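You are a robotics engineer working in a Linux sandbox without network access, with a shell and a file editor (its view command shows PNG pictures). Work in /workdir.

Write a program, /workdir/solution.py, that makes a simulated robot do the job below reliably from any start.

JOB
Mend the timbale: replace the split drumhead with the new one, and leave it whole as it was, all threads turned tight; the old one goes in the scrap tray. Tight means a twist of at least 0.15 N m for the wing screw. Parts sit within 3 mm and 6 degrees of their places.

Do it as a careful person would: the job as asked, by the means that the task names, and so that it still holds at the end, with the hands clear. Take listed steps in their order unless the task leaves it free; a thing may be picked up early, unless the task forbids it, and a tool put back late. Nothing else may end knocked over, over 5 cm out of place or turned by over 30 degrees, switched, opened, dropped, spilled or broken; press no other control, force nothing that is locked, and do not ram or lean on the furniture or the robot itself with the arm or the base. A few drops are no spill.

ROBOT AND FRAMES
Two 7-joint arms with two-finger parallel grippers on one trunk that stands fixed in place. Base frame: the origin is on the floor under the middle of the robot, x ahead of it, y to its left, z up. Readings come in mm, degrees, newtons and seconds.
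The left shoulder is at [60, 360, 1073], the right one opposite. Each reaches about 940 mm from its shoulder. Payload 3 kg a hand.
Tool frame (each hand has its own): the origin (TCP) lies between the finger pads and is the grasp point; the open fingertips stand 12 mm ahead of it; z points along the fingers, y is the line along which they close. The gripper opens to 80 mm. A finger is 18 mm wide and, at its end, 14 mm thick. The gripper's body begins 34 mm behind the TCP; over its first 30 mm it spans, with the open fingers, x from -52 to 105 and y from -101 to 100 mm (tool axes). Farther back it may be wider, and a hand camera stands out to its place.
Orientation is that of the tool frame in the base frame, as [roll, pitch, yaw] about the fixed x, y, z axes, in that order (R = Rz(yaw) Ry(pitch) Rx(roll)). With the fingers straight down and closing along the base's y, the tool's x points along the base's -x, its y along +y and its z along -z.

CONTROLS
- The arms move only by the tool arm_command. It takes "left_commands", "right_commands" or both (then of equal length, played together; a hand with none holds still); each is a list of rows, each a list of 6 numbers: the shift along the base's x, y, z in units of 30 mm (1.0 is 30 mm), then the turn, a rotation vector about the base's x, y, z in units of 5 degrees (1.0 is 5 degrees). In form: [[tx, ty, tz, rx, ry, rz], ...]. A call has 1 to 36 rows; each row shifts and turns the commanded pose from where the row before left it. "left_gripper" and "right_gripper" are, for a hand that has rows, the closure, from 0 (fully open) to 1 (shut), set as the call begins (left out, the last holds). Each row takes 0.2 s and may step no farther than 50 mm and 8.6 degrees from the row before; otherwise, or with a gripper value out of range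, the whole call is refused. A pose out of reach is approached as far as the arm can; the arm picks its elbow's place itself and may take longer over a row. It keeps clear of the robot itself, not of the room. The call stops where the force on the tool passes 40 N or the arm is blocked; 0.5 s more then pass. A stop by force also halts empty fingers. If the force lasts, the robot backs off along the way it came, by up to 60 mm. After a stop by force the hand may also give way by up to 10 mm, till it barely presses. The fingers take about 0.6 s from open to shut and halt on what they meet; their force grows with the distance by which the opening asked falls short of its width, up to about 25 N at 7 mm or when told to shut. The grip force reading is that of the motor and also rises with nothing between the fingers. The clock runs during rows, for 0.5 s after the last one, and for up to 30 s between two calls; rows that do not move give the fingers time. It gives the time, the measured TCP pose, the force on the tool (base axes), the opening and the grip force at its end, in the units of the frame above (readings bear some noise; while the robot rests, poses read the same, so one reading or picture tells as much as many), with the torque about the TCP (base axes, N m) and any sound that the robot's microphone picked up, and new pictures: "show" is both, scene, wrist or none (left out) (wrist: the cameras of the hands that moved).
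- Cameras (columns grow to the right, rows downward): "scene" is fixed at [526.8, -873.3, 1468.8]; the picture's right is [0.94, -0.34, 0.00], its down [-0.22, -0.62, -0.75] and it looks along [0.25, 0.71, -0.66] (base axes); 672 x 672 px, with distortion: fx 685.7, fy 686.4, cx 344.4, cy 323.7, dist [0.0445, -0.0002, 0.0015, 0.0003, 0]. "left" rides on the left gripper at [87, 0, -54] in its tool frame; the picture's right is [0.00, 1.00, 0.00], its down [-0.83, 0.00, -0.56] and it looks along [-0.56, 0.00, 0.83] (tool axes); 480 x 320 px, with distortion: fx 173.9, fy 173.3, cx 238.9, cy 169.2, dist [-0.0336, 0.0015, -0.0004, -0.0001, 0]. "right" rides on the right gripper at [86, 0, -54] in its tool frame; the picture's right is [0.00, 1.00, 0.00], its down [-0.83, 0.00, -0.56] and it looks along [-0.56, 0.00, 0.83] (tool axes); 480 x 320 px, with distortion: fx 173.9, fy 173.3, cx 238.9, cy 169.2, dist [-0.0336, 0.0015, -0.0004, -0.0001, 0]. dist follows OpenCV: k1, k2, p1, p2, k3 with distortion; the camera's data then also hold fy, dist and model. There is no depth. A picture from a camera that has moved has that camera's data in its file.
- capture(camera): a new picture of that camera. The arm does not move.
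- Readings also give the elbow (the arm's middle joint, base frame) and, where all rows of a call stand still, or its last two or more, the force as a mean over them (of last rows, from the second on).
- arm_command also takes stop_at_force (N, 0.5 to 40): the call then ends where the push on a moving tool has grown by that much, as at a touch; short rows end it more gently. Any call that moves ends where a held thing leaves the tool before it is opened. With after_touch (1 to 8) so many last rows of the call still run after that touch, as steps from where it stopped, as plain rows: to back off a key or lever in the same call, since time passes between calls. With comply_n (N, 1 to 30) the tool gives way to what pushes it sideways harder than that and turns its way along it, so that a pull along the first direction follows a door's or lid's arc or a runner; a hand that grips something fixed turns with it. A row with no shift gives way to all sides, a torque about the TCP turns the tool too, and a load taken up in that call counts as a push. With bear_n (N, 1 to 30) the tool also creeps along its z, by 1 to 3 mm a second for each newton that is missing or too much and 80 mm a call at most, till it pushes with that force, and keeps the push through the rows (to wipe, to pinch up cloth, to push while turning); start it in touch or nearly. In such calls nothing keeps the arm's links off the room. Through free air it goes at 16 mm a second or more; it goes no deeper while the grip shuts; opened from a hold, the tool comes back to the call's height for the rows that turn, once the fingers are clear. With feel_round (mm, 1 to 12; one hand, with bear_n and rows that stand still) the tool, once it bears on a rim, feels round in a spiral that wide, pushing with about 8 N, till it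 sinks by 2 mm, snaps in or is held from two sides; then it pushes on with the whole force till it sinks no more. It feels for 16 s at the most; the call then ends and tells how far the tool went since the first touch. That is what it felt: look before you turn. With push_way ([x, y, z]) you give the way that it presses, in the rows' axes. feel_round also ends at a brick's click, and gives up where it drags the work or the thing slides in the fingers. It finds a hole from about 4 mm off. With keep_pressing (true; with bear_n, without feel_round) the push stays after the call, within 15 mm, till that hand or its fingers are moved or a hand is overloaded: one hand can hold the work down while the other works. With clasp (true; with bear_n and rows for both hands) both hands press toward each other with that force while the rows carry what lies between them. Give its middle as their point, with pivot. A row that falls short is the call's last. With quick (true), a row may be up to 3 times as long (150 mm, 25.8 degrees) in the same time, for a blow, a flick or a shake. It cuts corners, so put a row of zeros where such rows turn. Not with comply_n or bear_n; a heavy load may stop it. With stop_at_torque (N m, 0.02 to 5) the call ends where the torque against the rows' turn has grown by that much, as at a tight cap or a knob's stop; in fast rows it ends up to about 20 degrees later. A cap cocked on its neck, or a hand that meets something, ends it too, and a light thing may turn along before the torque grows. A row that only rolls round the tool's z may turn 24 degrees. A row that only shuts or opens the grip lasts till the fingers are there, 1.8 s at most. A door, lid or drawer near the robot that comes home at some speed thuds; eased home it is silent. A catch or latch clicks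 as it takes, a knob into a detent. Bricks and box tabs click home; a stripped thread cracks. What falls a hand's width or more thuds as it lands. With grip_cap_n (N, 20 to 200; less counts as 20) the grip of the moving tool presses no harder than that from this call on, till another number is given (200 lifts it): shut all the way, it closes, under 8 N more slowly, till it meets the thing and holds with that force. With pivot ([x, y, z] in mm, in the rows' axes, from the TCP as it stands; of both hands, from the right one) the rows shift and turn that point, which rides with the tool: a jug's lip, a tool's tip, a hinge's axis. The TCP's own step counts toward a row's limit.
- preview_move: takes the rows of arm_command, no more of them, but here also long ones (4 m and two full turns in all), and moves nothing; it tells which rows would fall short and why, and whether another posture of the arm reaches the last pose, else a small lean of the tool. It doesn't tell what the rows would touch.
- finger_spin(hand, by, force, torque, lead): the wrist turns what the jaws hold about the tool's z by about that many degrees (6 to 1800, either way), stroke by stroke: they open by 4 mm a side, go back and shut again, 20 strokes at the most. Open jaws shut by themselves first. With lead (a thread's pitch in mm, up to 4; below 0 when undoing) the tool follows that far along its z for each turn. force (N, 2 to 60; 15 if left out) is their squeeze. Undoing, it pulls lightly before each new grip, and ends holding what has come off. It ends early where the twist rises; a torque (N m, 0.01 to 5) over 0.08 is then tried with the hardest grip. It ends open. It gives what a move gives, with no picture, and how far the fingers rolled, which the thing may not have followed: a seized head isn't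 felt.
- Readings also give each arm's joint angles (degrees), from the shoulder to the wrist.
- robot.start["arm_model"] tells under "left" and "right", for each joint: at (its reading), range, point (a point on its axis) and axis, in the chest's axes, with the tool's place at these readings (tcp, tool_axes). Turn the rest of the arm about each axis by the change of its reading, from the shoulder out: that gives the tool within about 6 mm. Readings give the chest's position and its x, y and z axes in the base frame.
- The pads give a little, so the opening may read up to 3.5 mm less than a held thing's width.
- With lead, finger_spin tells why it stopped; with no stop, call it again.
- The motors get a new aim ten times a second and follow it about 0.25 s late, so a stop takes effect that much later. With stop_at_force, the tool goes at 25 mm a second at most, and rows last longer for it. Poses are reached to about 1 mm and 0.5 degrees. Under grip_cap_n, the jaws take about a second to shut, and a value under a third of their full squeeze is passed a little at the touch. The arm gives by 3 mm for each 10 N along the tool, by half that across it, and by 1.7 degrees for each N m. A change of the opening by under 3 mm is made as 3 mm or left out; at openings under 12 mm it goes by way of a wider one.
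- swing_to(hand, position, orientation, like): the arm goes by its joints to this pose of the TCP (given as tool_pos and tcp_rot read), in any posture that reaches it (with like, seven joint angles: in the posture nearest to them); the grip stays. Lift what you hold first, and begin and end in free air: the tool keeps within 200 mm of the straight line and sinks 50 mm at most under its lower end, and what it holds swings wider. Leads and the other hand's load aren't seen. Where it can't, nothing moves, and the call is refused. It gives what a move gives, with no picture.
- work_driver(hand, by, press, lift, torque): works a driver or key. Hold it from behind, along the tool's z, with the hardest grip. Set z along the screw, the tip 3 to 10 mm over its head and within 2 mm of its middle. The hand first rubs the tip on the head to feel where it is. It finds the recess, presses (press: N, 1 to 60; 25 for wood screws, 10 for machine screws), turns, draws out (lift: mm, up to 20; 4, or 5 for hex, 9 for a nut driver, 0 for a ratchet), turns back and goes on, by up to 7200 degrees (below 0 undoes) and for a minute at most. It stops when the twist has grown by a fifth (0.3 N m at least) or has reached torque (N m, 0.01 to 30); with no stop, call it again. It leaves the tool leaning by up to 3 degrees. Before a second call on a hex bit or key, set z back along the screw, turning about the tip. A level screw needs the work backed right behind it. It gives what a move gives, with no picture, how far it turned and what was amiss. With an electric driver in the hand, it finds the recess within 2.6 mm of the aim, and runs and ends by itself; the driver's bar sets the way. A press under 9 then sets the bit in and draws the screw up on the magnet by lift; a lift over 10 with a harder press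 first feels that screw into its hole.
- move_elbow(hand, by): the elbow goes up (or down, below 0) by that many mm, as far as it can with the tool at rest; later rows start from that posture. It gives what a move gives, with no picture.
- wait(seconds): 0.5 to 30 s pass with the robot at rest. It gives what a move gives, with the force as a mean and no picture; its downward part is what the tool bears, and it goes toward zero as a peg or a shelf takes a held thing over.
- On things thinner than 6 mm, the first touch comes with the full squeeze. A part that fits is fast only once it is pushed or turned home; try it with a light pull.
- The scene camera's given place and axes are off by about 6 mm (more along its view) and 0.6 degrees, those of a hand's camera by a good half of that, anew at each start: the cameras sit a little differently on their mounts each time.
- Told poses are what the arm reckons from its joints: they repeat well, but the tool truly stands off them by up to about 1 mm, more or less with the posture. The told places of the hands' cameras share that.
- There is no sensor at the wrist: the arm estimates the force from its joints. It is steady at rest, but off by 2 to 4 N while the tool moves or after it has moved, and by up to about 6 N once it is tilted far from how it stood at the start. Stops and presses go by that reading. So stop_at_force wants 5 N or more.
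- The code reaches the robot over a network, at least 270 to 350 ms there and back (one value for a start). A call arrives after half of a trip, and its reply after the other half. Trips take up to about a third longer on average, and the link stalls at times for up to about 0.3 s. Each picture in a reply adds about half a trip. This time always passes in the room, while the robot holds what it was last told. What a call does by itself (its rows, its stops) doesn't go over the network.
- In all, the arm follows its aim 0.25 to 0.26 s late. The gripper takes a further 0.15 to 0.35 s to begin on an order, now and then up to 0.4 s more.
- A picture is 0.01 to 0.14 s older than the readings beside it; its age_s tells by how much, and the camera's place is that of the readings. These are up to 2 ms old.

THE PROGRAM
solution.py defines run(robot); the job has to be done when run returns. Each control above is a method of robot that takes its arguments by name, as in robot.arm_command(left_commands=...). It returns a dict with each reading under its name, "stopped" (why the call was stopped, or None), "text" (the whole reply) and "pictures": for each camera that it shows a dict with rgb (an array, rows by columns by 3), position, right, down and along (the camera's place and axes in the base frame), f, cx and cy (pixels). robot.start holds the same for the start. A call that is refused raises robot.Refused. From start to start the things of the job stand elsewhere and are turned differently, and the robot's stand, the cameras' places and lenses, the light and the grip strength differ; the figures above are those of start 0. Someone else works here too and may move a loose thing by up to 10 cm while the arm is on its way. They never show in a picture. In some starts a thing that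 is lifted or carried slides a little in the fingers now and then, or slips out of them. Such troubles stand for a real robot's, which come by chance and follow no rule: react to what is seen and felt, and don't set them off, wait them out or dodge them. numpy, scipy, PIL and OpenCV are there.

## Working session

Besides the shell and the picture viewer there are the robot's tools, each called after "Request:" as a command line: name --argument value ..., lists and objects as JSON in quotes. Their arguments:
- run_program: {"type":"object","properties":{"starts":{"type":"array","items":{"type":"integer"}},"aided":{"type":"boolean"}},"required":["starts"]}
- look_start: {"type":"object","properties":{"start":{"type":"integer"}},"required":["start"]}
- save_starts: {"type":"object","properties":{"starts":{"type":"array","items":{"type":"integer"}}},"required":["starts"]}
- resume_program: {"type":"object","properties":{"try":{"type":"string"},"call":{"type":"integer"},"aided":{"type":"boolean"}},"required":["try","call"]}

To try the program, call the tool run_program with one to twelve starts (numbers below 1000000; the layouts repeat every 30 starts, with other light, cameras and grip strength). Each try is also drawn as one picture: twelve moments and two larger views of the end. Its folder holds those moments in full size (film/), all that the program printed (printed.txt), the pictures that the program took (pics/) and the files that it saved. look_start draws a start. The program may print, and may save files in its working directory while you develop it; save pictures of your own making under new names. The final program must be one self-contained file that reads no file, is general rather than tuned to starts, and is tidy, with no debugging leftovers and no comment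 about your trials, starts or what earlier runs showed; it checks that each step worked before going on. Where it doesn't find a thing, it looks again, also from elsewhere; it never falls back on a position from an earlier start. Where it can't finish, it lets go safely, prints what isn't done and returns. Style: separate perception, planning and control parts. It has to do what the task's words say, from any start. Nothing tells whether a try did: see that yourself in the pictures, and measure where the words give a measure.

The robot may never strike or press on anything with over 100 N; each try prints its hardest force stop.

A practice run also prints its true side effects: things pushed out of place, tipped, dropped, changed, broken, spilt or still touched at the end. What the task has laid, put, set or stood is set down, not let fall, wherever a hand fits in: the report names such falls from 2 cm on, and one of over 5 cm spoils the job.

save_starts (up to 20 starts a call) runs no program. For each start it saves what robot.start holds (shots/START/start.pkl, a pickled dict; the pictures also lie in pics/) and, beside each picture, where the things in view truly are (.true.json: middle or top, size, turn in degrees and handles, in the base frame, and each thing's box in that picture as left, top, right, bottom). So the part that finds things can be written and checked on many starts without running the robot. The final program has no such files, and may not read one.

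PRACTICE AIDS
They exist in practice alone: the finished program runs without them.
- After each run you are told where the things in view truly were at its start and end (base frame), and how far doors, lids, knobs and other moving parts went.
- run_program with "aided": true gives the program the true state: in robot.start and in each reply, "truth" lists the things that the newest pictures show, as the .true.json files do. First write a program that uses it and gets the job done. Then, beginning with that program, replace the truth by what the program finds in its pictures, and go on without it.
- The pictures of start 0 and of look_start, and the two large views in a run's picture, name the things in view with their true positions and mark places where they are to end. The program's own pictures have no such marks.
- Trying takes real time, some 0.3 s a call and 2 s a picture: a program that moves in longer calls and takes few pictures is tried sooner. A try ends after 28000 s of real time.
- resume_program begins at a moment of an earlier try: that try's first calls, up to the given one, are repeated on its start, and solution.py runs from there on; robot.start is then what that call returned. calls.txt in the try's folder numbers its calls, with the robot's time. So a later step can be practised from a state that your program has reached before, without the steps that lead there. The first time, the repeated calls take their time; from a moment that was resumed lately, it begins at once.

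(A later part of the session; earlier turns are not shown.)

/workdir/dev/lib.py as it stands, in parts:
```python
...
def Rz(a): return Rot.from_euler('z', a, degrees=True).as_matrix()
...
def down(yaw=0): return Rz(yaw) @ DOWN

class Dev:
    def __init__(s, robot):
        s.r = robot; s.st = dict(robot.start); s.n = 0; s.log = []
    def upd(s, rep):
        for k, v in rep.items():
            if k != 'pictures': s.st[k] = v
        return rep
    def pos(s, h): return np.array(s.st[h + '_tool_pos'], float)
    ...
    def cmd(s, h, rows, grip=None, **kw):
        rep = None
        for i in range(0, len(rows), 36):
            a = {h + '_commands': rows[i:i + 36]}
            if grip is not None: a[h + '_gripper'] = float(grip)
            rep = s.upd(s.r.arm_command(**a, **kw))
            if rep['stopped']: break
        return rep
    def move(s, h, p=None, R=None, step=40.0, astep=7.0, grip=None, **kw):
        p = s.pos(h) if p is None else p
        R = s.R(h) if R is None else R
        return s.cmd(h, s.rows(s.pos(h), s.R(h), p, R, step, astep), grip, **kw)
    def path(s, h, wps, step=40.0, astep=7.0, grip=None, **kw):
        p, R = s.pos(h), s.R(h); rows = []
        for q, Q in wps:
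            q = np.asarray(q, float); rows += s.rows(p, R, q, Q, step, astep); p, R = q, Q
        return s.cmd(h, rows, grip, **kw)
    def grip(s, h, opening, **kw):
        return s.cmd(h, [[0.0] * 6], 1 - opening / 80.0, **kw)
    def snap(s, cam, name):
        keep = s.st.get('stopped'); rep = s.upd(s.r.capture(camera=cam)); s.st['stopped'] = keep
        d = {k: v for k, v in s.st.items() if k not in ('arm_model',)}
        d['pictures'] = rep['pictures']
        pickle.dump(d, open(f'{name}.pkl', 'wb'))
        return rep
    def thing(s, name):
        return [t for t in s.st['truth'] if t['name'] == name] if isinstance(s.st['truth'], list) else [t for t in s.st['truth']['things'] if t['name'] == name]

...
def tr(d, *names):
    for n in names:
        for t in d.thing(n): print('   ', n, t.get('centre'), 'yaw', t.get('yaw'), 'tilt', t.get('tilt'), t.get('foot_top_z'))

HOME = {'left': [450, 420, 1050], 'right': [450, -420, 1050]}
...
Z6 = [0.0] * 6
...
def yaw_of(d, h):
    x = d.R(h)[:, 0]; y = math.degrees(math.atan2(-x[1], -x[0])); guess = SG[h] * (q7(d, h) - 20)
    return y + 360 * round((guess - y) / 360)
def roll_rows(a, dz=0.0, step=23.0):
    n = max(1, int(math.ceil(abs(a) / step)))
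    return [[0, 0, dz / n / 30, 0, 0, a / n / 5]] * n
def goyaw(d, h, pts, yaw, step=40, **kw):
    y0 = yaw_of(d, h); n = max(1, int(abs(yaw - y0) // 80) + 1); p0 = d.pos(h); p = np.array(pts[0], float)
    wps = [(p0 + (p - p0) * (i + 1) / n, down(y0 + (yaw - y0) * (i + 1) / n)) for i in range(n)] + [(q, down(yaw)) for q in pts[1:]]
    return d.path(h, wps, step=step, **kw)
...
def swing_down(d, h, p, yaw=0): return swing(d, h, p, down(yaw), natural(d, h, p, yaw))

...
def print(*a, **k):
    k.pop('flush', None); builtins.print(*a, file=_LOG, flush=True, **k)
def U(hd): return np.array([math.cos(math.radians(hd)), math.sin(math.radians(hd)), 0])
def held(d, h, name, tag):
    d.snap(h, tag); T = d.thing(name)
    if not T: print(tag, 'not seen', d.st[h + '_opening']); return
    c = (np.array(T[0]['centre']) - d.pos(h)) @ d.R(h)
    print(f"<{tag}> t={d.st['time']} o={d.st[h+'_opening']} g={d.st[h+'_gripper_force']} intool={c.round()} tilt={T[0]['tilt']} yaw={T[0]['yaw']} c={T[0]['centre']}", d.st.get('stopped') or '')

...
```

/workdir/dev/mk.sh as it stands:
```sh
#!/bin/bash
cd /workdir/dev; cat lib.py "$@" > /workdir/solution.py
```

```bash
cd /workdir; r=$(ls -d runs/*|tail -1); sed 's/\.0\([],]\)/\1/g' $r/log.txt | cut -c1-200
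```

```text
[begin] t=725.6 p=[706.8, -126.6, 886] r=[-179.6, 0.5, -179.8] F=[-2.3, 1.9, -2.1] Tz=-0.14 o=80.0 q7=37.2 q3=0.3 
0 [651. 154. 790.] -89.0 0
<a0> t=736.0 o=3.2 g=25.4 intool=[  0. -82.  11.] tilt=1 yaw=-90.0 c=[650, 153, 819] 
<b0> t=744.4 o=3.2 g=24.7 intool=[  0. -82.  11.] tilt=1 yaw=-90.0 c=[651, 154, 929] 
1 [650. 155. 790.] -90.0 0
<a1> t=762.7 o=3.2 g=25.5 intool=[  0. -81.  12.] tilt=1 yaw=-90.0 c=[650, 155, 818] 
<b1> t=771.3 o=3.2 g=25.2 intool=[  0. -81.  14.] tilt=2 yaw=-90.0 c=[649, 154, 927] 
2 [649. 155. 790.] -90.0 0
<a2> t=789.8 o=3.2 g=25.0 intool=[  1. -82.  12.] tilt=1 yaw=-92.0 c=[648, 155, 818] 
<b2> t=798.3 o=3.2 g=25.3 intool=[  2. -81.  12.] tilt=1 yaw=-92.0 c=[648, 155, 929] 
3 [648. 155. 790.] -92.0 0
<a3> t=816.7 o=3.2 g=25.2 intool=[  2. -81.  13.] tilt=2 yaw=-94.0 c=[646, 155, 816] 
<b3> t=825.2 o=3.2 g=25.4 intool=[  3. -81.  13.] tilt=2 yaw=-94.0 c=[645, 155, 927] 
4 [648. 155. 790.] -94.0 0
<a4> t=844.0 o=2.8 g=24.9 intool=[  3. -81.  11.] tilt=1 yaw=-97.0 c=[644, 155, 819] 
<b4> t=852.7 o=2.8 g=24.6 intool=[  3. -81.  11.] tilt=1 yaw=-96.0 c=[645, 155, 929] 
5 [647. 155. 790.] -96.0 0
<a5> t=871.2 o=2.4 g=25.2 intool=[  5. -81.  11.] tilt=1 yaw=-99.0 c=[642, 155, 818] 
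<b5> t=879.8 o=2.4 g=25.1 intool=[  4. -80.  11.] tilt=1 yaw=-99.0 c=[642, 155, 929] 
6 [646. 156. 790.] -99.0 0
<a6> t=898.8 o=2.0 g=24.9 intool=[  1. -81.  12.] tilt=1 yaw=-99.0 c=[645, 156, 818] 
<b6> t=907.3 o=2.0 g=24.9 intool=[  1. -81.  12.] tilt=1 yaw=-99.0 c=[646, 156, 928] 
7 [649. 156. 790.] -99.0 0
<a7> t=925.7 o=2.0 g=24.9 intool=[  1. -81.  11.] tilt=1 yaw=-99.0 c=[649, 157, 819] 
<b7> t=934.5 o=2.0 g=25.6 intool=[  1. -81.  12.] tilt=1 yaw=-99.0 c=[648, 156, 928] 
8 [648. 155. 790.] -99.0 0
<a8> t=953.2 o=2.0 g=24.2 intool=[ -1. -81.  11.] tilt=1 yaw=-99.0 c=[649, 156, 819] 
<b8> t=961.7 o=2.0 g=25.0 intool=[ -1. -81.  11.] tilt=1 yaw=-99.0 c=[650, 155, 928] 
9 [650. 155. 790.] -99.0 0
<a9> t=980.5 o=2.0 g=25.1 intool=[ -0. -81.  12.] tilt=1 yaw=-99.0 c=[651, 156, 817] 
<b9> t=989.2 o=2.0 g=24.8 intool=[ -1. -81.  12.] tilt=1 yaw=-99.0 c=[651, 154, 927] 
10 [651. 155. 790.] -99.0 0
<a10> t=1008.2 o=2.0 g=24.3 intool=[  0. -81.  11.] tilt=1 yaw=-99.0 c=[651, 155, 819] 
<b10> t=1016.7 o=2.0 g=25.2 intool=[ -0. -80.  10.] tilt=1 yaw=-99.0 c=[651, 155, 929] 
11 [650. 154. 790.] -99.0 0
<a11> t=1035.3 o=2.0 g=24.8 intool=[  0. -82.  11.] tilt=1 yaw=-99.0 c=[649, 154, 819] 
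<b11> t=1043.8 o=2.0 g=25.2 intool=[ -1. -81.  12.] tilt=1 yaw=-99.0 c=[651, 154, 928] 
12 [650. 155. 790.] -99.0 0
<a12> t=1062.2 o=2.0 g=25.2 intool=[ -1. -81.  13.] tilt=2 yaw=-99.0 c=[651, 155, 817] 
<b12> t=1070.7 o=2.0 g=25.3 intool=[ -1. -81.  14.] tilt=2 yaw=-99.0 c=[651, 155, 927] 
13 [651. 155. 790.] -99.0 0
<a13> t=1089.6 o=2.0 g=25.2 intool=[  0. -81.  12.] tilt=1 yaw=-99.0 c=[650, 155, 818] 
<b13> t=1098.1 o=2.0 g=25.1 intool=[  0. -81.  12.] tilt=1 yaw=-98.0 c=[652, 154, 927] 
```

```bash
cd /workdir; cat > dev/e12.py <<'E'
def scr(d, h, L, tag):
    d.snap(h, tag); T = min(d.thing('wing screw'), key=lambda t: np.linalg.norm(np.array(t['centre'][:2]) - L[:2])); s = d.st
    print(f"<{tag}> p={s[h+'_tool_pos']} yaw={yaw_of(d,h):.0f} Fz={s[h+'_wrist_force'][2]} Tz={s[h+'_torque'][2]} o={s[h+'_opening']} | {T['centre'][:2]} {T['foot_top_z']} y{T['yaw']} t{T['tilt']}", str(s.get('stopped') or '')[:60], [l for l in d.txt.split('\n') if 'sound' in l.lower() or 'crack' in l])
    return T
def run(robot):
    d = Dev(robot); h = 'left'; S = np.array([711, -129, 0.]); N = np.array([710, -130, 843.])
    c = np.array([651, 154, 800.]); yw = -8
    P = c + 81*U(90 + yw)
    d.path(h, [(d.pos(h) + [-30, 60, 30], down(0)), (P + [0, 0, 80], down(yw)), (P + [0, 0, 20], down(yw))], grip=0.7); d.move(h, P, down(yw), step=5)
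    d.grip(h, 0); d.move(h, P + [0, 0, 30], down(yw), step=4); d.move(h, P + [0, 0, 140], down(yw), step=15); held(d, h, 'drum hoop', 'hup')
    H = d.thing('drum hoop')[0]; loc = (np.array(H['centre']) - d.pos(h)) @ d.R(h)
    R = Rz(-91 - H['yaw']) @ down(yw)
    T = N - R @ loc
    d.path(h, [(T + [0, 0, 85], R), (T + [0, 0, 20], R)], step=20)
    d.move(h, T, R, step=2); held(d, h, 'drum hoop', 'hdown')
    d.grip(h, 24); d.move(h, T + [0, 0, 50], R, step=10); d.move('left', HOME['left'], down(0))
    h = 'right'; swing_down(d, h, [690, -130, 945], 0); d.snap(h, 'hoopon'); tr(d, 'drum hoop', 'wing screw')
    for k, (sx, sy) in enumerate(((1, -1), (-1, -1))):
        L = S + Rz(-1) @ [70*sx, 70*sy, 0]
        goyaw(d, h, [L + [-20, 0, 940]], 60, grip=0)
        T = scr(d, h, L, f'{k}look'); y = (T['yaw'] + 25) % 180 - 25
        goyaw(d, h, [L + [0, 0, 905]], y, grip=0.55); d.move(h, L + [0, 0, 873], down(y), step=8); scr(d, h, L, f'{k}at')
        d.grip(h, 0); scr(d, h, L, 'firm')
        d.cmd(h, roll_rows(-25 - y, 0, 12)); scr(d, h, L, 'firmturn')
        z = 873; done = False
        for i in range(20):
            e = (L + [0, 0, z] - d.pos(h))/30
            d.cmd(h, [[e[0]/4, e[1]/4, e[2]/4, 0, 0, 0]]*4 + roll_rows(155 - yaw_of(d, h)), 1 - 38/80)
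            if T['foot_top_z'][1] > 872.5 and i < 14:
                d.cmd(h, [Z6]*5 + roll_rows(-180, -0.4), 1.0); T = scr(d, h, L, f'{k}s{i}')
            else:
                d.grip(h, 0); scr(d, h, L, f'{k}g{i}')
                for j in range(9):
                    d.cmd(h, roll_rows(-20, 0, 10)); T = scr(d, h, L, f'{k}s{i}.{j}')
                    if d.st[h + '_opening'] > (14 if k == 0 else 8): done = True; break
            z -= 0.4
            if done: break
        d.upd(robot.wait(seconds=1)); scr(d, h, L, 'wait')
        d.grip(h, 38); scr(d, h, L, 'open')
        d.move(h, d.pos(h) + [0, 0, 40])
    tr(d, 'drum hoop', 'timbale shell')
E
python3 - <<'E'
s=open('/workdir/dev/lib.py').read()
s=s.replace("        for k, v in rep.items():\n","        if 'pictures' not in rep or not rep['pictures']: s.txt = rep.get('text', '')\n        for k, v in rep.items():\n").replace("s.n = 0; s.log = []","s.n = 0; s.log = []; s.txt = ''")
open('/workdir/dev/lib.py','w').write(s)
E
dev/mk.sh e12.py
```

```text
(no output)
```

Request:
resume_program --try "runs/012_start0" --call 252 --aided true

```text
start 0: the program ran to its end; ended at 1257 s after 334 calls; force stops 0; side effects: none; picture: runs/015_start0/film.png
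truly, at the start (base frame, mm): new drumhead middle [825.0, 190.0, 784.0], turned -90.0 degrees; drum hoop middle [710.0, -130.0, 843.0], turned -90.0 degrees; wing screw middle [780.0, -200.0, 834.0], turned -90.0 degrees; wing screw middle [780.0, -60.0, 834.0], turned -90.0 degrees; wing screw middle [640.0, -60.0, 835.0], turned -90.0 degrees; wing screw middle [640.0, -200.0, 835.0], turned -90.0 degrees; split drumhead middle [710.0, -130.0, 836.0], turned -90.0 degrees; scrap tray top [820.0, -455.0, 753.0], turned -90.0 degrees; timbale shell middle [710.0, -130.0, 794.0], turned -90.0 degrees
truly, at the end (base frame, mm): new drumhead middle [710.0, -110.0, 839.0], turned -145.0 degrees; drum hoop middle [711.0, -111.0, 846.0], turned -120.0 degrees; wing screw middle [735.0, -206.0, 833.0], turned 124.0 degrees; wing screw middle [807.0, -87.0, 843.0], turned -54.0 degrees; wing screw middle [686.0, -17.0, 842.0], turned -60.0 degrees; wing screw middle [615.0, -135.0, 837.0], turned 151.0 degrees; split drumhead middle [828.0, -445.0, 758.0], turned -135.0 degrees; scrap tray top [821.0, -453.0, 753.0], turned -90.0 degrees; timbale shell middle [710.0, -110.0, 794.0], turned -120.0 degrees; drum board middle [761.0, -128.0, 759.0], turned -90.0 degrees; scrap tray middle [821.0, -453.0, 760.0], turned -90.0 degrees
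```

```bash
cd /workdir; r=$(ls -d runs/*|tail -1); sed -e 's/\.0\([], ]\)/\1/g' -e 's/ \[\]$//' $r/log.txt | cut -c1-200
```

```text
<hup> t=737.9 o=2 g=24.8 intool=[  0. -81.  13.] tilt=2 yaw=-89 c=[651, 154, 927] 
<hdown> t=746.3 o=2 g=25 intool=[ -1. -81.  12.] tilt=1 yaw=-91 c=[712, -130, 845] 
swing right [20. 29. -0. 97. -0. 54. 20.] 0 [18.7, 28.5, 1.5, 97.5, -0.9, 54.1, 20.6] 758.6
    drum hoop [711, -130, 843] yaw -91 tilt 0 [832, 853]
    wing screw [780, -200, 839] yaw -17 tilt 0 [802, 877]
    wing screw [781, -60, 839] yaw -25 tilt 0 [802, 877]
    wing screw [641, -58, 840] yaw -38 tilt 0 [802, 877]
    wing screw [640, -198, 840] yaw -48 tilt 0 [802, 877]
<0look> p=[760.5, -199.2, 939.9] yaw=60 Fz=1.1 Tz=-0.11 o=80 | [780, -200] [802, 877] y-17 t0 
<0at> p=[779.6, -199.4, 872.6] yaw=-17 Fz=1 Tz=-0.04 o=35.6 | [780, -200] [802, 877] y-17 t0 
<firm> p=[779.8, -199.3, 873.1] yaw=-17 Fz=1.1 Tz=-0.04 o=6.4 | [780, -200] [802, 877] y-17 t0 
<firmturn> p=[779.8, -199.3, 873.1] yaw=-25 Fz=1.5 Tz=-0.06 o=6.4 | [780, -200] [802, 877] y-25 t0 
<0s0> p=[780, -200.3, 873.3] yaw=-25 Fz=2.9 Tz=-0.39 o=5.6 | [780, -200] [801, 876] y155 t0 
<0s1> p=[779.8, -200.7, 870.7] yaw=-25 Fz=0.1 Tz=-0.06 o=6.4 | [780, -201] [801, 876] y-24 t0 
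<0s2> p=[780.2, -201, 871.7] yaw=-25 Fz=0.9 Tz=-0.32 o=6.4 | [780, -201] [801, 876] y157 t0 
<0s3> p=[780.4, -201.7, 871.2] yaw=-25 Fz=1.4 Tz=-0.16 o=6.4 | [780, -202] [800, 875] y-23 t0 
<0s4> p=[780.4, -202.6, 870.8] yaw=-25 Fz=0.5 Tz=-0.26 o=6.4 | [778, -202] [800, 875] y156 t0 
<0s5> p=[779.7, -200.6, 870.1] yaw=-25 Fz=0.5 Tz=-0.08 o=6.4 | [776, -199] [800, 875] y-23 t0 
<0s6> p=[778.6, -197, 869.6] yaw=-25 Fz=0.2 Tz=-0.09 o=6.4 | [778, -197] [799, 874] y157 t0 
<0s7> p=[777.7, -197.5, 869.6] yaw=-25 Fz=1.1 Tz=-0.17 o=6.4 | [779, -198] [799, 874] y-23 t0 
<0s8> p=[779.2, -198.1, 870.1] yaw=-25 Fz=2.2 Tz=-0.19 o=5.6 | [782, -199] [798, 873] y155 t0 
<0s9> p=[779.8, -201.5, 868] yaw=-25 Fz=3.4 Tz=-0.1 o=6.4 | [781, -202] [798, 873] y-25 t0 
<0s10> p=[780.5, -201.8, 868.1] yaw=-25 Fz=1.3 Tz=-0.2 o=6.4 | [781, -202] [797, 872] y156 t0 
<0g11> p=[780.4, -200.6, 867.9] yaw=155 Fz=0.8 Tz=-0.1 o=6.4 | [782, -202] [797, 872] y156 t0 
<0s11.0> p=[780.7, -200.2, 867.9] yaw=135 Fz=1.6 Tz=-0.05 o=6.4 | [782, -202] [797, 872] y137 t0 
<0s11.1> p=[780.9, -200, 867.7] yaw=115 Fz=1.9 Tz=-0.11 o=6.4 | [782, -202] [797, 872] y117 t0 
<0s11.2> p=[781.3, -200, 867.7] yaw=95 Fz=0.8 Tz=-0.2 o=6.4 | [782, -202] [797, 872] y97 t0 
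<0s11.3> p=[780.9, -201, 867.6] yaw=75 Fz=-0.3 Tz=-0.03 o=6.4 | [781, -203] [797, 872] y77 t0 
<0s11.4> p=[781.3, -201.2, 867.6] yaw=55 Fz=0 Tz=-0.32 o=6.4 | [781, -203] [797, 872] y57 t0 
<0s11.5> p=[780.8, -202.1, 867.5] yaw=35 Fz=1.2 Tz=-0.34 o=6.4 | [780, -203] [797, 872] y37 t0 
<0s11.6> p=[780.8, -202.7, 867.4] yaw=15 Fz=1.1 Tz=-0.08 o=6.4 | [780, -203] [797, 872] y16 t0 
<0s11.7> p=[781, -203, 867.4] yaw=-5 Fz=0 Tz=-0.14 o=6.4 | [780, -203] [797, 872] y-3 t0 
<0s11.8> p=[781.4, -202.6, 867.7] yaw=-25 Fz=0.8 Tz=-0.28 o=6.4 | [781, -202] [797, 872] y-23 t0 
<0g12> p=[779.3, -198.7, 869] yaw=155 Fz=1.7 Tz=-0.04 o=5.6 | [783, -201] [797, 872] y-25 t0 
<0s12.0> p=[779.6, -197.6, 869.1] yaw=135 Fz=0.3 Tz=-0.19 o=5.6 | [783, -201] [797, 872] y-45 t0 
<0s12.1> p=[779.3, -199, 868.8] yaw=115 Fz=0.1 Tz=-0.14 o=5.6 | [781, -203] [797, 872] y-65 t0 
<0s12.2> p=[779.8, -199.5, 868.7] yaw=95 Fz=0.1 Tz=-0.23 o=5.6 | [780, -204] [797, 872] y-85 t0 
<0s12.3> p=[780.2, -200.1, 869] yaw=75 Fz=-0.3 Tz=-0.15 o=5.6 | [779, -204] [797, 872] y-105 t0 
<0s12.4> p=[780.7, -200.9, 869.5] yaw=55 Fz=-0.3 Tz=-0.06 o=5.6 | [779, -204] [797, 872] y-125 t0 
<0s12.5> p=[781.1, -201.6, 869.7] yaw=35 Fz=0.6 Tz=-0.17 o=5.6 | [778, -205] [797, 872] y-145 t0 
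<0s12.6> p=[781.3, -202.2, 869.7] yaw=15 Fz=0 Tz=-0.06 o=5.6 | [778, -204] [797, 873] y-165 t0 
<0s12.7> p=[781.2, -202.5, 869.5] yaw=-5 Fz=0.4 Tz=-0.22 o=5.6 | [778, -203] [797, 872] y175 t0 
<0s12.8> p=[780.9, -202.4, 869.7] yaw=-25 Fz=0.9 Tz=-0.22 o=5.6 | [778, -201] [797, 872] y155 t0 
<0g13> p=[777.4, -197.2, 867] yaw=155 Fz=0.7 Tz=-0.1 o=6.4 | [781, -199] [797, 872] y157 t0 
<0s13.0> p=[778, -196.5, 867] yaw=135 Fz=-0.8 Tz=-0.2 o=6.4 | [781, -199] [797, 872] y137 t0 
<0s13.1> p=[778.5, -196.4, 866.9] yaw=115 Fz=-0.4 Tz=-0.17 o=6.4 | [780, -200] [796, 871] y117 t0 
<0s13.2> p=[778.6, -197, 867] yaw=95 Fz=0.2 Tz=0.05 o=6.4 | [779, -201] [796, 871] y97 t0 
<0s13.3> p=[779, -197.8, 867] yaw=75 Fz=1.1 Tz=-0.06 o=6.4 | [778, -202] [796, 871] y77 t0 
<0s13.4> p=[779.1, -199.1, 866.7] yaw=55 Fz=0.1 Tz=-0.04 o=6.4 | [777, -202] [796, 871] y57 t0 
<0s13.5> p=[779.7, -200, 866.8] yaw=35 Fz=1.1 Tz=0.09 o=6.4 | [777, -202] [796, 871] y37 t0 
<0s13.6> p=[779.6, -200, 867] yaw=15 Fz=-0.3 Tz=0.04 o=6.4 | [776, -201] [797, 872] y17 t0 
<0s13.7> p=[779.5, -200.3, 866.7] yaw=-5 Fz=1.1 Tz=-0.25 o=6.4 | [776, -200] [796, 871] y-4 t0 
<0s13.8> p=[779.6, -200, 866.7] yaw=-25 Fz=0.3 Tz=-0.12 o=6.4 | [777, -199] [796, 871] y-23 t0 
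<0g14> p=[777.6, -197.2, 866.9] yaw=155 Fz=0.8 Tz=-0.2 o=6.4 | [778, -198] [796, 871] y-23 t0 
<0s14.0> p=[777.6, -197.2, 866.9] yaw=135 Fz=0.7 Tz=-0.11 o=6.4 | [778, -198] [796, 871] y-43 t0 
<0s14.1> p=[777.6, -197.2, 866.8] yaw=115 Fz=1.3 Tz=-0.17 o=6.4 | [778, -198] [796, 871] y-63 t0 
<0s14.2> p=[777.7, -197.2, 866.8] yaw=95 Fz=-0.7 Tz=-0.05 o=6.4 | [778, -198] [796, 871] y-83 t0 
<0s14.3> p=[777.7, -197.1, 866.7] yaw=75 Fz=0.7 Tz=0.04 o=6.4 | [778, -198] [796, 871] y-103 t0 
<0s14.4> p=[777.7, -197.2, 866.7] yaw=55 Fz=0.9 Tz=-0.09 o=6.4 | [778, -198] [796, 871] y-123 t0 
<0s14.5> p=[777.8, -197.2, 866.7] yaw=35 Fz=0.5 Tz=-0.13 o=6.4 | [778, -198] [796, 871] y-143 t0 
<0s14.6> p=[777.7, -197.2, 866.6] yaw=15 Fz=0 Tz=-0.14 o=6.4 | [778, -198] [796, 871] y-163 t0 
<0s14.7> p=[777.7, -197.2, 866.6] yaw=-5 Fz=0.5 Tz=-0.15 o=6.4 | [778, -198] [796, 871] y177 t0 
<0s14.8> p=[777.7, -197.2, 866.5] yaw=-25 Fz=-0.6 Tz=-0.1 o=6.4 | [778, -198] [796, 871] y157 t0 
<0g15> p=[779.5, -198.9, 868.1] yaw=155 Fz=2.3 Tz=-0.19 o=5.6 | [778, -198] [796, 871] y155 t0 
<0s15.0> p=[779.2, -199.6, 868] yaw=136 Fz=3.7 Tz=0.35 o=10.4 | [777, -199] [796, 871] y152 t0 
<0s15.1> p=[778.8, -201.5, 867.7] yaw=116 Fz=5.1 Tz=0.37 o=17.6 | [776, -200] [796, 871] y150 t0 
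<wait> p=[778.8, -201.5, 867.8] yaw=116 Fz=5.1 Tz=0.4 o=18 | [776, -200] [796, 871] y150 t0 
<open> p=[779, -201.1, 867.6] yaw=116 Fz=1.3 Tz=-0.16 o=38.4 | [776, -200] [796, 871] y150 t0 
<1look> p=[619.9, -198.2, 940.3] yaw=60 Fz=0.5 Tz=-0.15 o=80 | [636, -197] [802, 877] y-48 t0 
<1at> p=[639.5, -198, 873.1] yaw=132 Fz=0.4 Tz=-0.11 o=36 | [636, -197] [802, 877] y-48 t0 
<firm> p=[638.6, -199, 873.2] yaw=132 Fz=0.9 Tz=-0.2 o=6.4 | [637, -197] [802, 877] y-48 t0 
<firmturn> p=[638.9, -198.5, 872.7] yaw=-25 Fz=0.7 Tz=-0.24 o=6.4 | [641, -200] [802, 877] y157 t0 
<1s0> p=[641.2, -199.3, 872.5] yaw=-26 Fz=2.2 Tz=-0.03 o=6.4 | [641, -199] [801, 876] y-24 t0 
<1s1> p=[639.4, -198.1, 873.3] yaw=-25 Fz=1.3 Tz=-0.14 o=5.6 | [638, -198] [801, 876] y155 t0 
<1s2> p=[637.1, -196.4, 870.7] yaw=-25 Fz=3.5 Tz=-0.13 o=6.8 | [638, -197] [801, 876] y-22 t0 
<1s3> p=[640.5, -195.4, 870.9] yaw=-25 Fz=1 Tz=0.21 o=7.6 | [644, -197] [800, 875] y161 t0 
<1s4> p=[641, -197.9, 872.1] yaw=-25 Fz=3.5 Tz=0.32 o=13.2 | [642, -198] [800, 875] y-2 t0 
<1s5> p=[639.1, -197.2, 869.7] yaw=-24 Fz=3.4 Tz=0.54 o=16.8 | [640, -197] [800, 875] y-174 t0 
<1s6> p=[641.1, -201.9, 870.4] yaw=73 Fz=-0.1 Tz=0.01 o=0 | [627, -185] [800, 875] y166 t0 stopped in row 10 (right hand): the held thing left the tool
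<1s7> p=[637.6, -201.7, 868.8] yaw=92 Fz=0.4 Tz=-0.23 o=0 | [619, -186] [800, 875] y166 t0 stopped in row 9 (right hand): the held thing left the tool;
<1s8> p=[638.5, -199.5, 868.9] yaw=-26 Fz=3 Tz=-0.03 o=0 | [627, -179] [800, 875] y166 t0 
<1s9> p=[641.2, -197.1, 868.9] yaw=-25 Fz=0.3 Tz=-0.18 o=0 | [630, -156] [800, 875] y161 t0 
<1s10> p=[640.4, -198.1, 867.8] yaw=-25 Fz=-0.4 Tz=-0.1 o=0 | [629, -155] [800, 875] y160 t0 
<1s11> p=[639.5, -197.5, 868.1] yaw=-25 Fz=-0.4 Tz=-0.18 o=0 | [626, -154] [800, 875] y159 t0 
<1s12> p=[639.6, -197.8, 867] yaw=-25 Fz=0.3 Tz=-0.2 o=0 | [626, -154] [800, 875] y158 t0 
<1s13> p=[639.5, -197.8, 866.8] yaw=-25 Fz=0.2 Tz=-0.08 o=0 | [624, -153] [800, 875] y157 t0 
<1g14> p=[639.8, -197, 867.7] yaw=155 Fz=-0.1 Tz=-0.11 o=0 | [623, -153] [800, 875] y157 t0 
<1s14.0> p=[639.9, -196.9, 868.1] yaw=135 Fz=-1.1 Tz=-0.12 o=0 | [623, -153] [800, 875] y157 t0 
<1s14.1> p=[639.9, -196.5, 868.3] yaw=115 Fz=0.6 Tz=-0.15 o=0 | [623, -153] [800, 875] y157 t0 
<1s14.2> p=[639.8, -197.1, 867.7] yaw=95 Fz=0.6 Tz=-0.16 o=0 | [623, -153] [800, 875] y157 t0 
<1s14.3> p=[640, -197.1, 867.7] yaw=75 Fz=0.7 Tz=-0.15 o=0 | [623, -153] [800, 875] y157 t0 
<1s14.4> p=[639.8, -197.2, 867.6] yaw=55 Fz=0.8 Tz=-0.06 o=0 | [623, -153] [800, 875] y157 t0 
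<1s14.5> p=[639.8, -197.5, 868.4] yaw=35 Fz=0.3 Tz=-0.21 o=0 | [623, -153] [800, 875] y157 t0 
<1s14.6> p=[639.8, -197.6, 868] yaw=15 Fz=0 Tz=-0.15 o=0 | [623, -153] [800, 875] y157 t0 
<1s14.7> p=[639.9, -197.5, 867.7] yaw=-5 Fz=0 Tz=-0.08 o=0 | [623, -153] [800, 875] y157 t0 
<1s14.8> p=[639.8, -197.6, 867.5] yaw=-25 Fz=0.2 Tz=-0.19 o=0 | [623, -153] [800, 875] y157 t0 
<1g15> p=[640.1, -197.2, 867.7] yaw=155 Fz=0.4 Tz=0.03 o=0 | [623, -153] [800, 875] y157 t0 
<1s15.0> p=[640.4, -197.9, 867.2] yaw=135 Fz=0.6 Tz=-0.11 o=0 | [623, -153] [800, 875] y157 t0 
<1s15.1> p=[640.2, -197.2, 867.3] yaw=115 Fz=0.7 Tz=-0.05 o=0 | [623, -153] [800, 875] y157 t0 
<1s15.2> p=[640, -197.2, 867.3] yaw=95 Fz=0.2 Tz=-0.12 o=0 | [623, -153] [800, 875] y157 t0 
<1s15.3> p=[640.3, -197.7, 867.4] yaw=75 Fz=0.4 Tz=-0.31 o=0 | [623, -153] [800, 875] y157 t0 
<1s15.4> p=[640.3, -197.7, 867.7] yaw=55 Fz=0.4 Tz=-0.06 o=0 | [623, -153] [800, 875] y157 t0 
<1s15.5> p=[640.3, -197.7, 867.6] yaw=35 Fz=-0.1 Tz=-0.27 o=0 | [623, -153] [800, 875] y157 t0 
<1s15.6> p=[640.2, -197.6, 867.3] yaw=15 Fz=0.4 Tz=-0.05 o=0 | [623, -153] [800, 875] y157 t0 
<1s15.7> p=[639.4, -197.4, 867.7] yaw=-5 Fz=-0.4 Tz=-0.2 o=0 | [623, -153] [800, 875] y157 t0 
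<1s15.8> p=[639.6, -197.5, 867.6] yaw=-25 Fz=-0.2 Tz=-0.08 o=0 | [623, -153] [800, 875] y157 t0 
<1g16> p=[639.8, -197.6, 866.5] yaw=155 Fz=0.9 Tz=-0.13 o=0 | [622, -151] [800, 875] y156 t0 
<1s16.0> p=[639.8, -197.4, 867.1] yaw=135 Fz=1 Tz=-0.07 o=0 | [622, -151] [800, 875] y156 t0 
<1s16.1> p=[639.9, -197.6, 867] yaw=115 Fz=0.7 Tz=-0.04 o=0 | [622, -151] [800, 875] y156 t0 
<1s16.2> p=[639.9, -197.7, 866.4] yaw=95 Fz=2.1 Tz=-0.13 o=0 | [622, -151] [800, 875] y156 t0 
<1s16.3> p=[640.1, -198, 867.4] yaw=75 Fz=-0.3 Tz=-0.2 o=0 | [622, -151] [800, 875] y156 t0 
<1s16.4> p=[640, -198.3, 867] yaw=55 Fz=-0.1 Tz=-0.13 o=0 | [622, -151] [800, 875] y156 t0 
<1s16.5> p=[640.3, -197.6, 866.9] yaw=35 Fz=1.1 Tz=-0.14 o=0 | [622, -151] [800, 875] y156 t0 
<1s16.6> p=[640, -197.8, 866.6] yaw=15 Fz=0.5 Tz=-0.15 o=0 | [622, -151] [800, 875] y156 t0 
<1s16.7> p=[639.9, -197.7, 866.6] yaw=-5 Fz=1.3 Tz=-0.16 o=0 | [622, -151] [800, 875] y156 t0 
<1s16.8> p=[639.8, -198.1, 866.3] yaw=-25 Fz=0.9 Tz=-0.15 o=0 | [622, -151] [800, 875] y156 t0 
<1g17> p=[640.1, -197.3, 866.8] yaw=155 Fz=1.1 Tz=-0.29 o=0 | [622, -150] [800, 875] y156 t0 
<1s17.0> p=[640.2, -197.3, 866.5] yaw=135 Fz=0.7 Tz=-0.04 o=0 | [622, -150] [800, 875] y156 t0 
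<1s17.1> p=[639.7, -197.5, 866.9] yaw=115 Fz=-0.3 Tz=-0.52 o=0 | [622, -150] [800, 875] y156 t0 
<1s17.2> p=[639.9, -197.3, 866.3] yaw=95 Fz=0.4 Tz=-0.07 o=0 | [622, -150] [800, 875] y156 t0 
<1s17.3> p=[639.8, -197.2, 866.4] yaw=75 Fz=0.4 Tz=-0.15 o=0 | [622, -150] [800, 875] y156 t0 
<1s17.4> p=[639.8, -197.4, 866.9] yaw=55 Fz=0.7 Tz=-0.07 o=0 | [622, -150] [800, 875] y156 t0 
<1s17.5> p=[639.7, -197.7, 866.5] yaw=35 Fz=-0.1 Tz=-0.12 o=0 | [622, -150] [800, 875] y156 t0 
<1s17.6> p=[639.9, -197.7, 866.5] yaw=15 Fz=0.3 Tz=-0.1 o=0 | [622, -150] [800, 875] y156 t0 
<1s17.7> p=[639.8, -197.2, 866.9] yaw=-5 Fz=1 Tz=-0.25 o=0 | [622, -150] [800, 875] y156 t0 
<1s17.8> p=[639.5, -196.8, 866.7] yaw=-25 Fz=0.9 Tz=-0.13 o=0 | [622, -150] [800, 875] y156 t0 
<1g18> p=[640.4, -197.8, 865.5] yaw=155 Fz=1 Tz=-0.04 o=0 | [615, -136] [800, 875] y151 t0 
<1s18.0> p=[640.2, -197.6, 865.8] yaw=135 Fz=-0.1 Tz=-0.25 o=0 | [615, -136] [800, 875] y151 t0 
<1s18.1> p=[640.2, -197.8, 865.8] yaw=115 Fz=-0.7 Tz=-0.24 o=0 | [615, -136] [800, 875] y151 t0 
<1s18.2> p=[640.3, -198, 865.4] yaw=95 Fz=1 Tz=-0.13 o=0 | [615, -136] [800, 875] y151 t0 
<1s18.3> p=[640.4, -198.3, 865.8] yaw=75 Fz=0.4 Tz=-0.13 o=0 | [615, -136] [800, 875] y151 t0 
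<1s18.4> p=[640.4, -197.6, 865.7] yaw=55 Fz=-0.8 Tz=-0.17 o=0 | [615, -136] [800, 875] y151 t0 
<1s18.5> p=[640.4, -198.1, 865.7] yaw=35 Fz=0.1 Tz=-0.26 o=0 | [615, -136] [800, 875] y151 t0 
<1s18.6> p=[640.6, -198.6, 865.6] yaw=15 Fz=0.7 Tz=-0.07 o=0 | [615, -136] [800, 875] y151 t0 
<1s18.7> p=[640.5, -198.1, 865.9] yaw=-5 Fz=0.9 Tz=-0.22 o=0 | [615, -136] [800, 875] y151 t0 
<1s18.8> p=[640.6, -198.1, 866] yaw=-25 Fz=1 Tz=0.01 o=0 | [615, -136] [800, 875] y151 t0 
<1g19> p=[639.2, -197.3, 865.6] yaw=155 Fz=0.5 Tz=-0.03 o=0 | [614, -136] [800, 875] y151 t0 
<1s19.0> p=[639.2, -197.2, 865.3] yaw=135 Fz=-0.3 Tz=-0.06 o=0 | [614, -136] [800, 875] y151 t0 
<1s19.1> p=[639.6, -197.6, 865.6] yaw=115 Fz=0.4 Tz=-0.29 o=0 | [614, -136] [800, 875] y151 t0 
<1s19.2> p=[639.6, -197.7, 865.2] yaw=95 Fz=0 Tz=-0.14 o=0 | [614, -136] [800, 875] y151 t0 
<1s19.3> p=[639.6, -197.4, 866] yaw=75 Fz=-0.5 Tz=-0.27 o=0 | [614, -136] [800, 875] y151 t0 
<1s19.4> p=[640.2, -198, 866.3] yaw=55 Fz=0.6 Tz=-0.22 o=0 | [614, -136] [800, 875] y151 t0 
<1s19.5> p=[639.9, -198, 865.9] yaw=35 Fz=0.8 Tz=-0.1 o=0 | [614, -136] [800, 875] y151 t0 
<1s19.6> p=[639.6, -198.1, 865.4] yaw=15 Fz=1 Tz=-0.12 o=0 | [614, -136] [800, 875] y151 t0 
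<1s19.7> p=[639.7, -198.2, 865.3] yaw=-5 Fz=0.8 Tz=-0.06 o=0 | [614, -136] [800, 875] y151 t0 
<1s19.8> p=[639.9, -197.7, 865.3] yaw=-25 Fz=1.3 Tz=-0.26 o=0 | [614, -136] [800, 875] y151 t0 
<wait> p=[639.7, -197.6, 865.3] yaw=-25 Fz=1.2 Tz=-0.27 o=0 | [614, -136] [800, 875] y151 t0 
<open> p=[639.6, -197.5, 865.8] yaw=-25 Fz=3.4 Tz=-0.08 o=37.6 | [615, -135] [799, 874] y151 t0 
    drum hoop [711, -111, 846] yaw -120 tilt 3 [830, 863]
    timbale shell [710, -110, 794] yaw -120 tilt 0 [749, 839]
```

```bash
cd /workdir; cat > dev/e13.py <<'E'
def scr(d, h, L, tag):
    d.snap(h, 'x'); T = min(d.thing('wing screw'), key=lambda t: np.linalg.norm(np.array(t['centre'][:2]) - L[:2])); s = d.st
    print(f"<{tag}> t={s['time']:.0f} yaw={yaw_of(d,h):.0f} Fz={s[h+'_wrist_force'][2]} Tz={s[h+'_torque'][2]} o={s[h+'_opening']} | {T['centre'][:2]} {T['foot_top_z'][1]} y{T['yaw']}", str(s.get('stopped') or '')[27:50], [l for l in d.txt.split('\n') if 'sound' in l.lower() or 'crack' in l or 'hear' in l])
    return T
def run(robot):
    d = Dev(robot); h = 'right'; y0 = d.thing('drum hoop')[0]['centre'][1]
    d.move('left', HOME['left'], down(0)); L = np.array([640, y0 - 70, 0.])
    swing_down(d, h, L + [0, 0, 960], 0)
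    goyaw(d, h, [L + [0, 0, 905]], 90, grip=0.55); d.move(h, L + [0, 0, 868], down(90), step=8)
    def stroke(y_from, y_to, z, opening, dz=0):
        e = (L + [0, 0, z] - d.pos(h))/30
        d.cmd(h, [[e[0]/3, e[1]/3, e[2]/3, 0, 0, 0]]*3 + roll_rows(y_from - yaw_of(d, h)), 1 - 36/80)
        e = (L + [0, 0, z] - d.pos(h))/30
        d.cmd(h, [[e[0]/4, e[1]/4, e[2]/4, 0, 0, 0]]*4 + roll_rows(y_to - yaw_of(d, h), dz), 1 - opening/80)
    d.grip(h, 0); scr(d, h, L, 'first')
    d.cmd(h, roll_rows(65, 0, 6)); scr(d, h, L, 'loosened')
    for i in range(15):
        stroke(-25, 155, 868 + min(5, 0.4*i), 9)
        if i % 3 == 2 or i == 0: scr(d, h, L, f'u{i}')
    d.grip(h, 0); scr(d, h, L, 'gr'); d.cmd(h, [[0, 0, .04, 0, 0, 0]]*3); scr(d, h, L, 'pull'); d.cmd(h, [[0, 0, -.04, 0, 0, 0]]*3)
    for i in range(11):
        stroke(155, -25, 872 - 0.4*i, 9)
        if i % 3 == 1 or i == 0: scr(d, h, L, f'd{i}')
    d.grip(h, 0); scr(d, h, L, 'gr'); d.cmd(h, [[0, 0, .04, 0, 0, 0]]*3); scr(d, h, L, 'pull'); d.cmd(h, [[0, 0, -.04, 0, 0, 0]]*3)
    tight = False
    for i in range(5):
        e = (L + [0, 0, 868] - d.pos(h))/30
        d.cmd(h, [[e[0]/3, e[1]/3, e[2]/3, 0, 0, 0]]*3 + roll_rows(155 - yaw_of(d, h)), 1 - 36/80)
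        d.cmd(h, [Z6], 1.0, grip_cap_n=20); scr(d, h, L, f'g{i}')
        for j in range(6):
            d.cmd(h, roll_rows(-25 - yaw_of(d, h), 0, 6), stop_at_torque=0.3); scr(d, h, L, f't{i}.{j}')
            if d.st[h + '_opening'] > 7.5: tight = True
            if tight or yaw_of(d, h) < -20: break
        if tight: break
    d.upd(robot.wait(seconds=1)); scr(d, h, L, 'wait'); d.grip(h, 36); scr(d, h, L, 'open'); d.upd(robot.wait(seconds=1)); scr(d, h, L, 'wait')
    T = scr(d, h, L, 'again'); y = (T['yaw'] + 25) % 180 - 25
    if y < 20: y += 180
    d.cmd(h, roll_rows(y - yaw_of(d, h))); d.cmd(h, [Z6], 1.0, grip_cap_n=200); scr(d, h, L, 'hard')
    for j in range(4):
        d.cmd(h, roll_rows(-8, 0, 4)); scr(d, h, L, f'h{j}')
    d.grip(h, 36); scr(d, h, L, 'open'); print(d.txt); print(list(d.st))
    d.move(h, d.pos(h) + [0, 0, 40])
E
dev/mk.sh e13.py
```

```text
(no output)
```

Request:
run_program --starts '[0,3]' --aided true

```text
start 0: the program ran to its end; ended at 276 s after 112 calls; force stops 0; side effects: none; picture: runs/016_start0/film.png
truly, at the start (base frame, mm): new drumhead middle [825.0, 190.0, 784.0], turned -90.0 degrees; drum hoop middle [710.0, -130.0, 843.0], turned -90.0 degrees; wing screw middle [780.0, -200.0, 834.0], turned -90.0 degrees; wing screw middle [780.0, -60.0, 834.0], turned -90.0 degrees; wing screw middle [640.0, -60.0, 835.0], turned -90.0 degrees; wing screw middle [640.0, -200.0, 835.0], turned -90.0 degrees; split drumhead middle [710.0, -130.0, 836.0], turned -90.0 degrees; scrap tray top [820.0, -455.0, 753.0], turned -90.0 degrees; timbale shell middle [710.0, -130.0, 794.0], turned -90.0 degrees
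truly, at the end (base frame, mm): new drumhead middle [825.0, 190.0, 784.0], turned -90.0 degrees; drum hoop middle [710.0, -130.0, 843.0], turned -91.0 degrees; wing screw middle [779.0, -202.0, 834.0], turned -91.0 degrees; wing screw middle [781.0, -62.0, 834.0], turned -91.0 degrees; wing screw middle [641.0, -59.0, 835.0], turned -91.0 degrees; wing screw middle [639.0, -199.0, 835.0], turned 92.0 degrees; split drumhead middle [710.0, -131.0, 836.0], turned -91.0 degrees; scrap tray top [820.0, -455.0, 753.0], turned -90.0 degrees; timbale shell middle [710.0, -131.0, 794.0], turned -91.0 degrees; drum board middle [760.0, -130.0, 759.0], turned -90.0 degrees; scrap tray middle [820.0, -455.0, 760.0], turned -90.0 degrees; blue synth lead middle [736.0, 455.0, 742.0]

start 3: the program ran to its end; ended at 272 s after 116 calls; force stops 0; side effects: none; picture: runs/016_start3/film.png
truly, at the start (base frame, mm): new drumhead middle [825.0, 290.0, 784.0], turned -90.0 degrees; drum hoop middle [710.0, -30.0, 843.0], turned -90.0 degrees; wing screw middle [780.0, -100.0, 834.0], turned -90.0 degrees; wing screw middle [780.0, 40.0, 834.0], turned -90.0 degrees; wing screw middle [640.0, 40.0, 835.0], turned -90.0 degrees; wing screw middle [640.0, -100.0, 835.0], turned -90.0 degrees; split drumhead middle [710.0, -30.0, 836.0], turned -90.0 degrees; scrap tray top [820.0, -355.0, 753.0], turned -90.0 degrees; timbale shell middle [710.0, -30.0, 794.0], turned -90.0 degrees; scrap tray middle [820.0, -355.0, 760.0], turned -90.0 degrees; drum board middle [760.0, -30.0, 759.0], turned -90.0 degrees; orange synth lead middle [736.0, -615.0, 742.0]; orange synth plug middle [838.0, -594.0, 745.0], turned -46.0 degrees
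truly, at the end (base frame, mm): new drumhead middle [825.0, 290.0, 784.0], turned -90.0 degrees; drum hoop middle [721.0, -40.0, 843.0], turned -102.0 degrees; wing screw middle [775.0, -122.0, 834.0], turned -102.0 degrees; wing screw middle [803.0, 15.0, 834.0], turned -102.0 degrees; wing screw middle [666.0, 43.0, 835.0], turned -102.0 degrees; wing screw middle [638.0, -94.0, 835.0], turned 82.0 degrees; split drumhead middle [721.0, -40.0, 835.0], turned -102.0 degrees; scrap tray top [820.0, -355.0, 753.0], turned -90.0 degrees; timbale shell middle [721.0, -40.0, 794.0], turned -102.0 degrees; drum board middle [760.0, -30.0, 759.0], turned -90.0 degrees; scrap tray middle [820.0, -355.0, 760.0], turned -90.0 degrees; blue synth lead middle [736.0, 555.0, 742.0]
```

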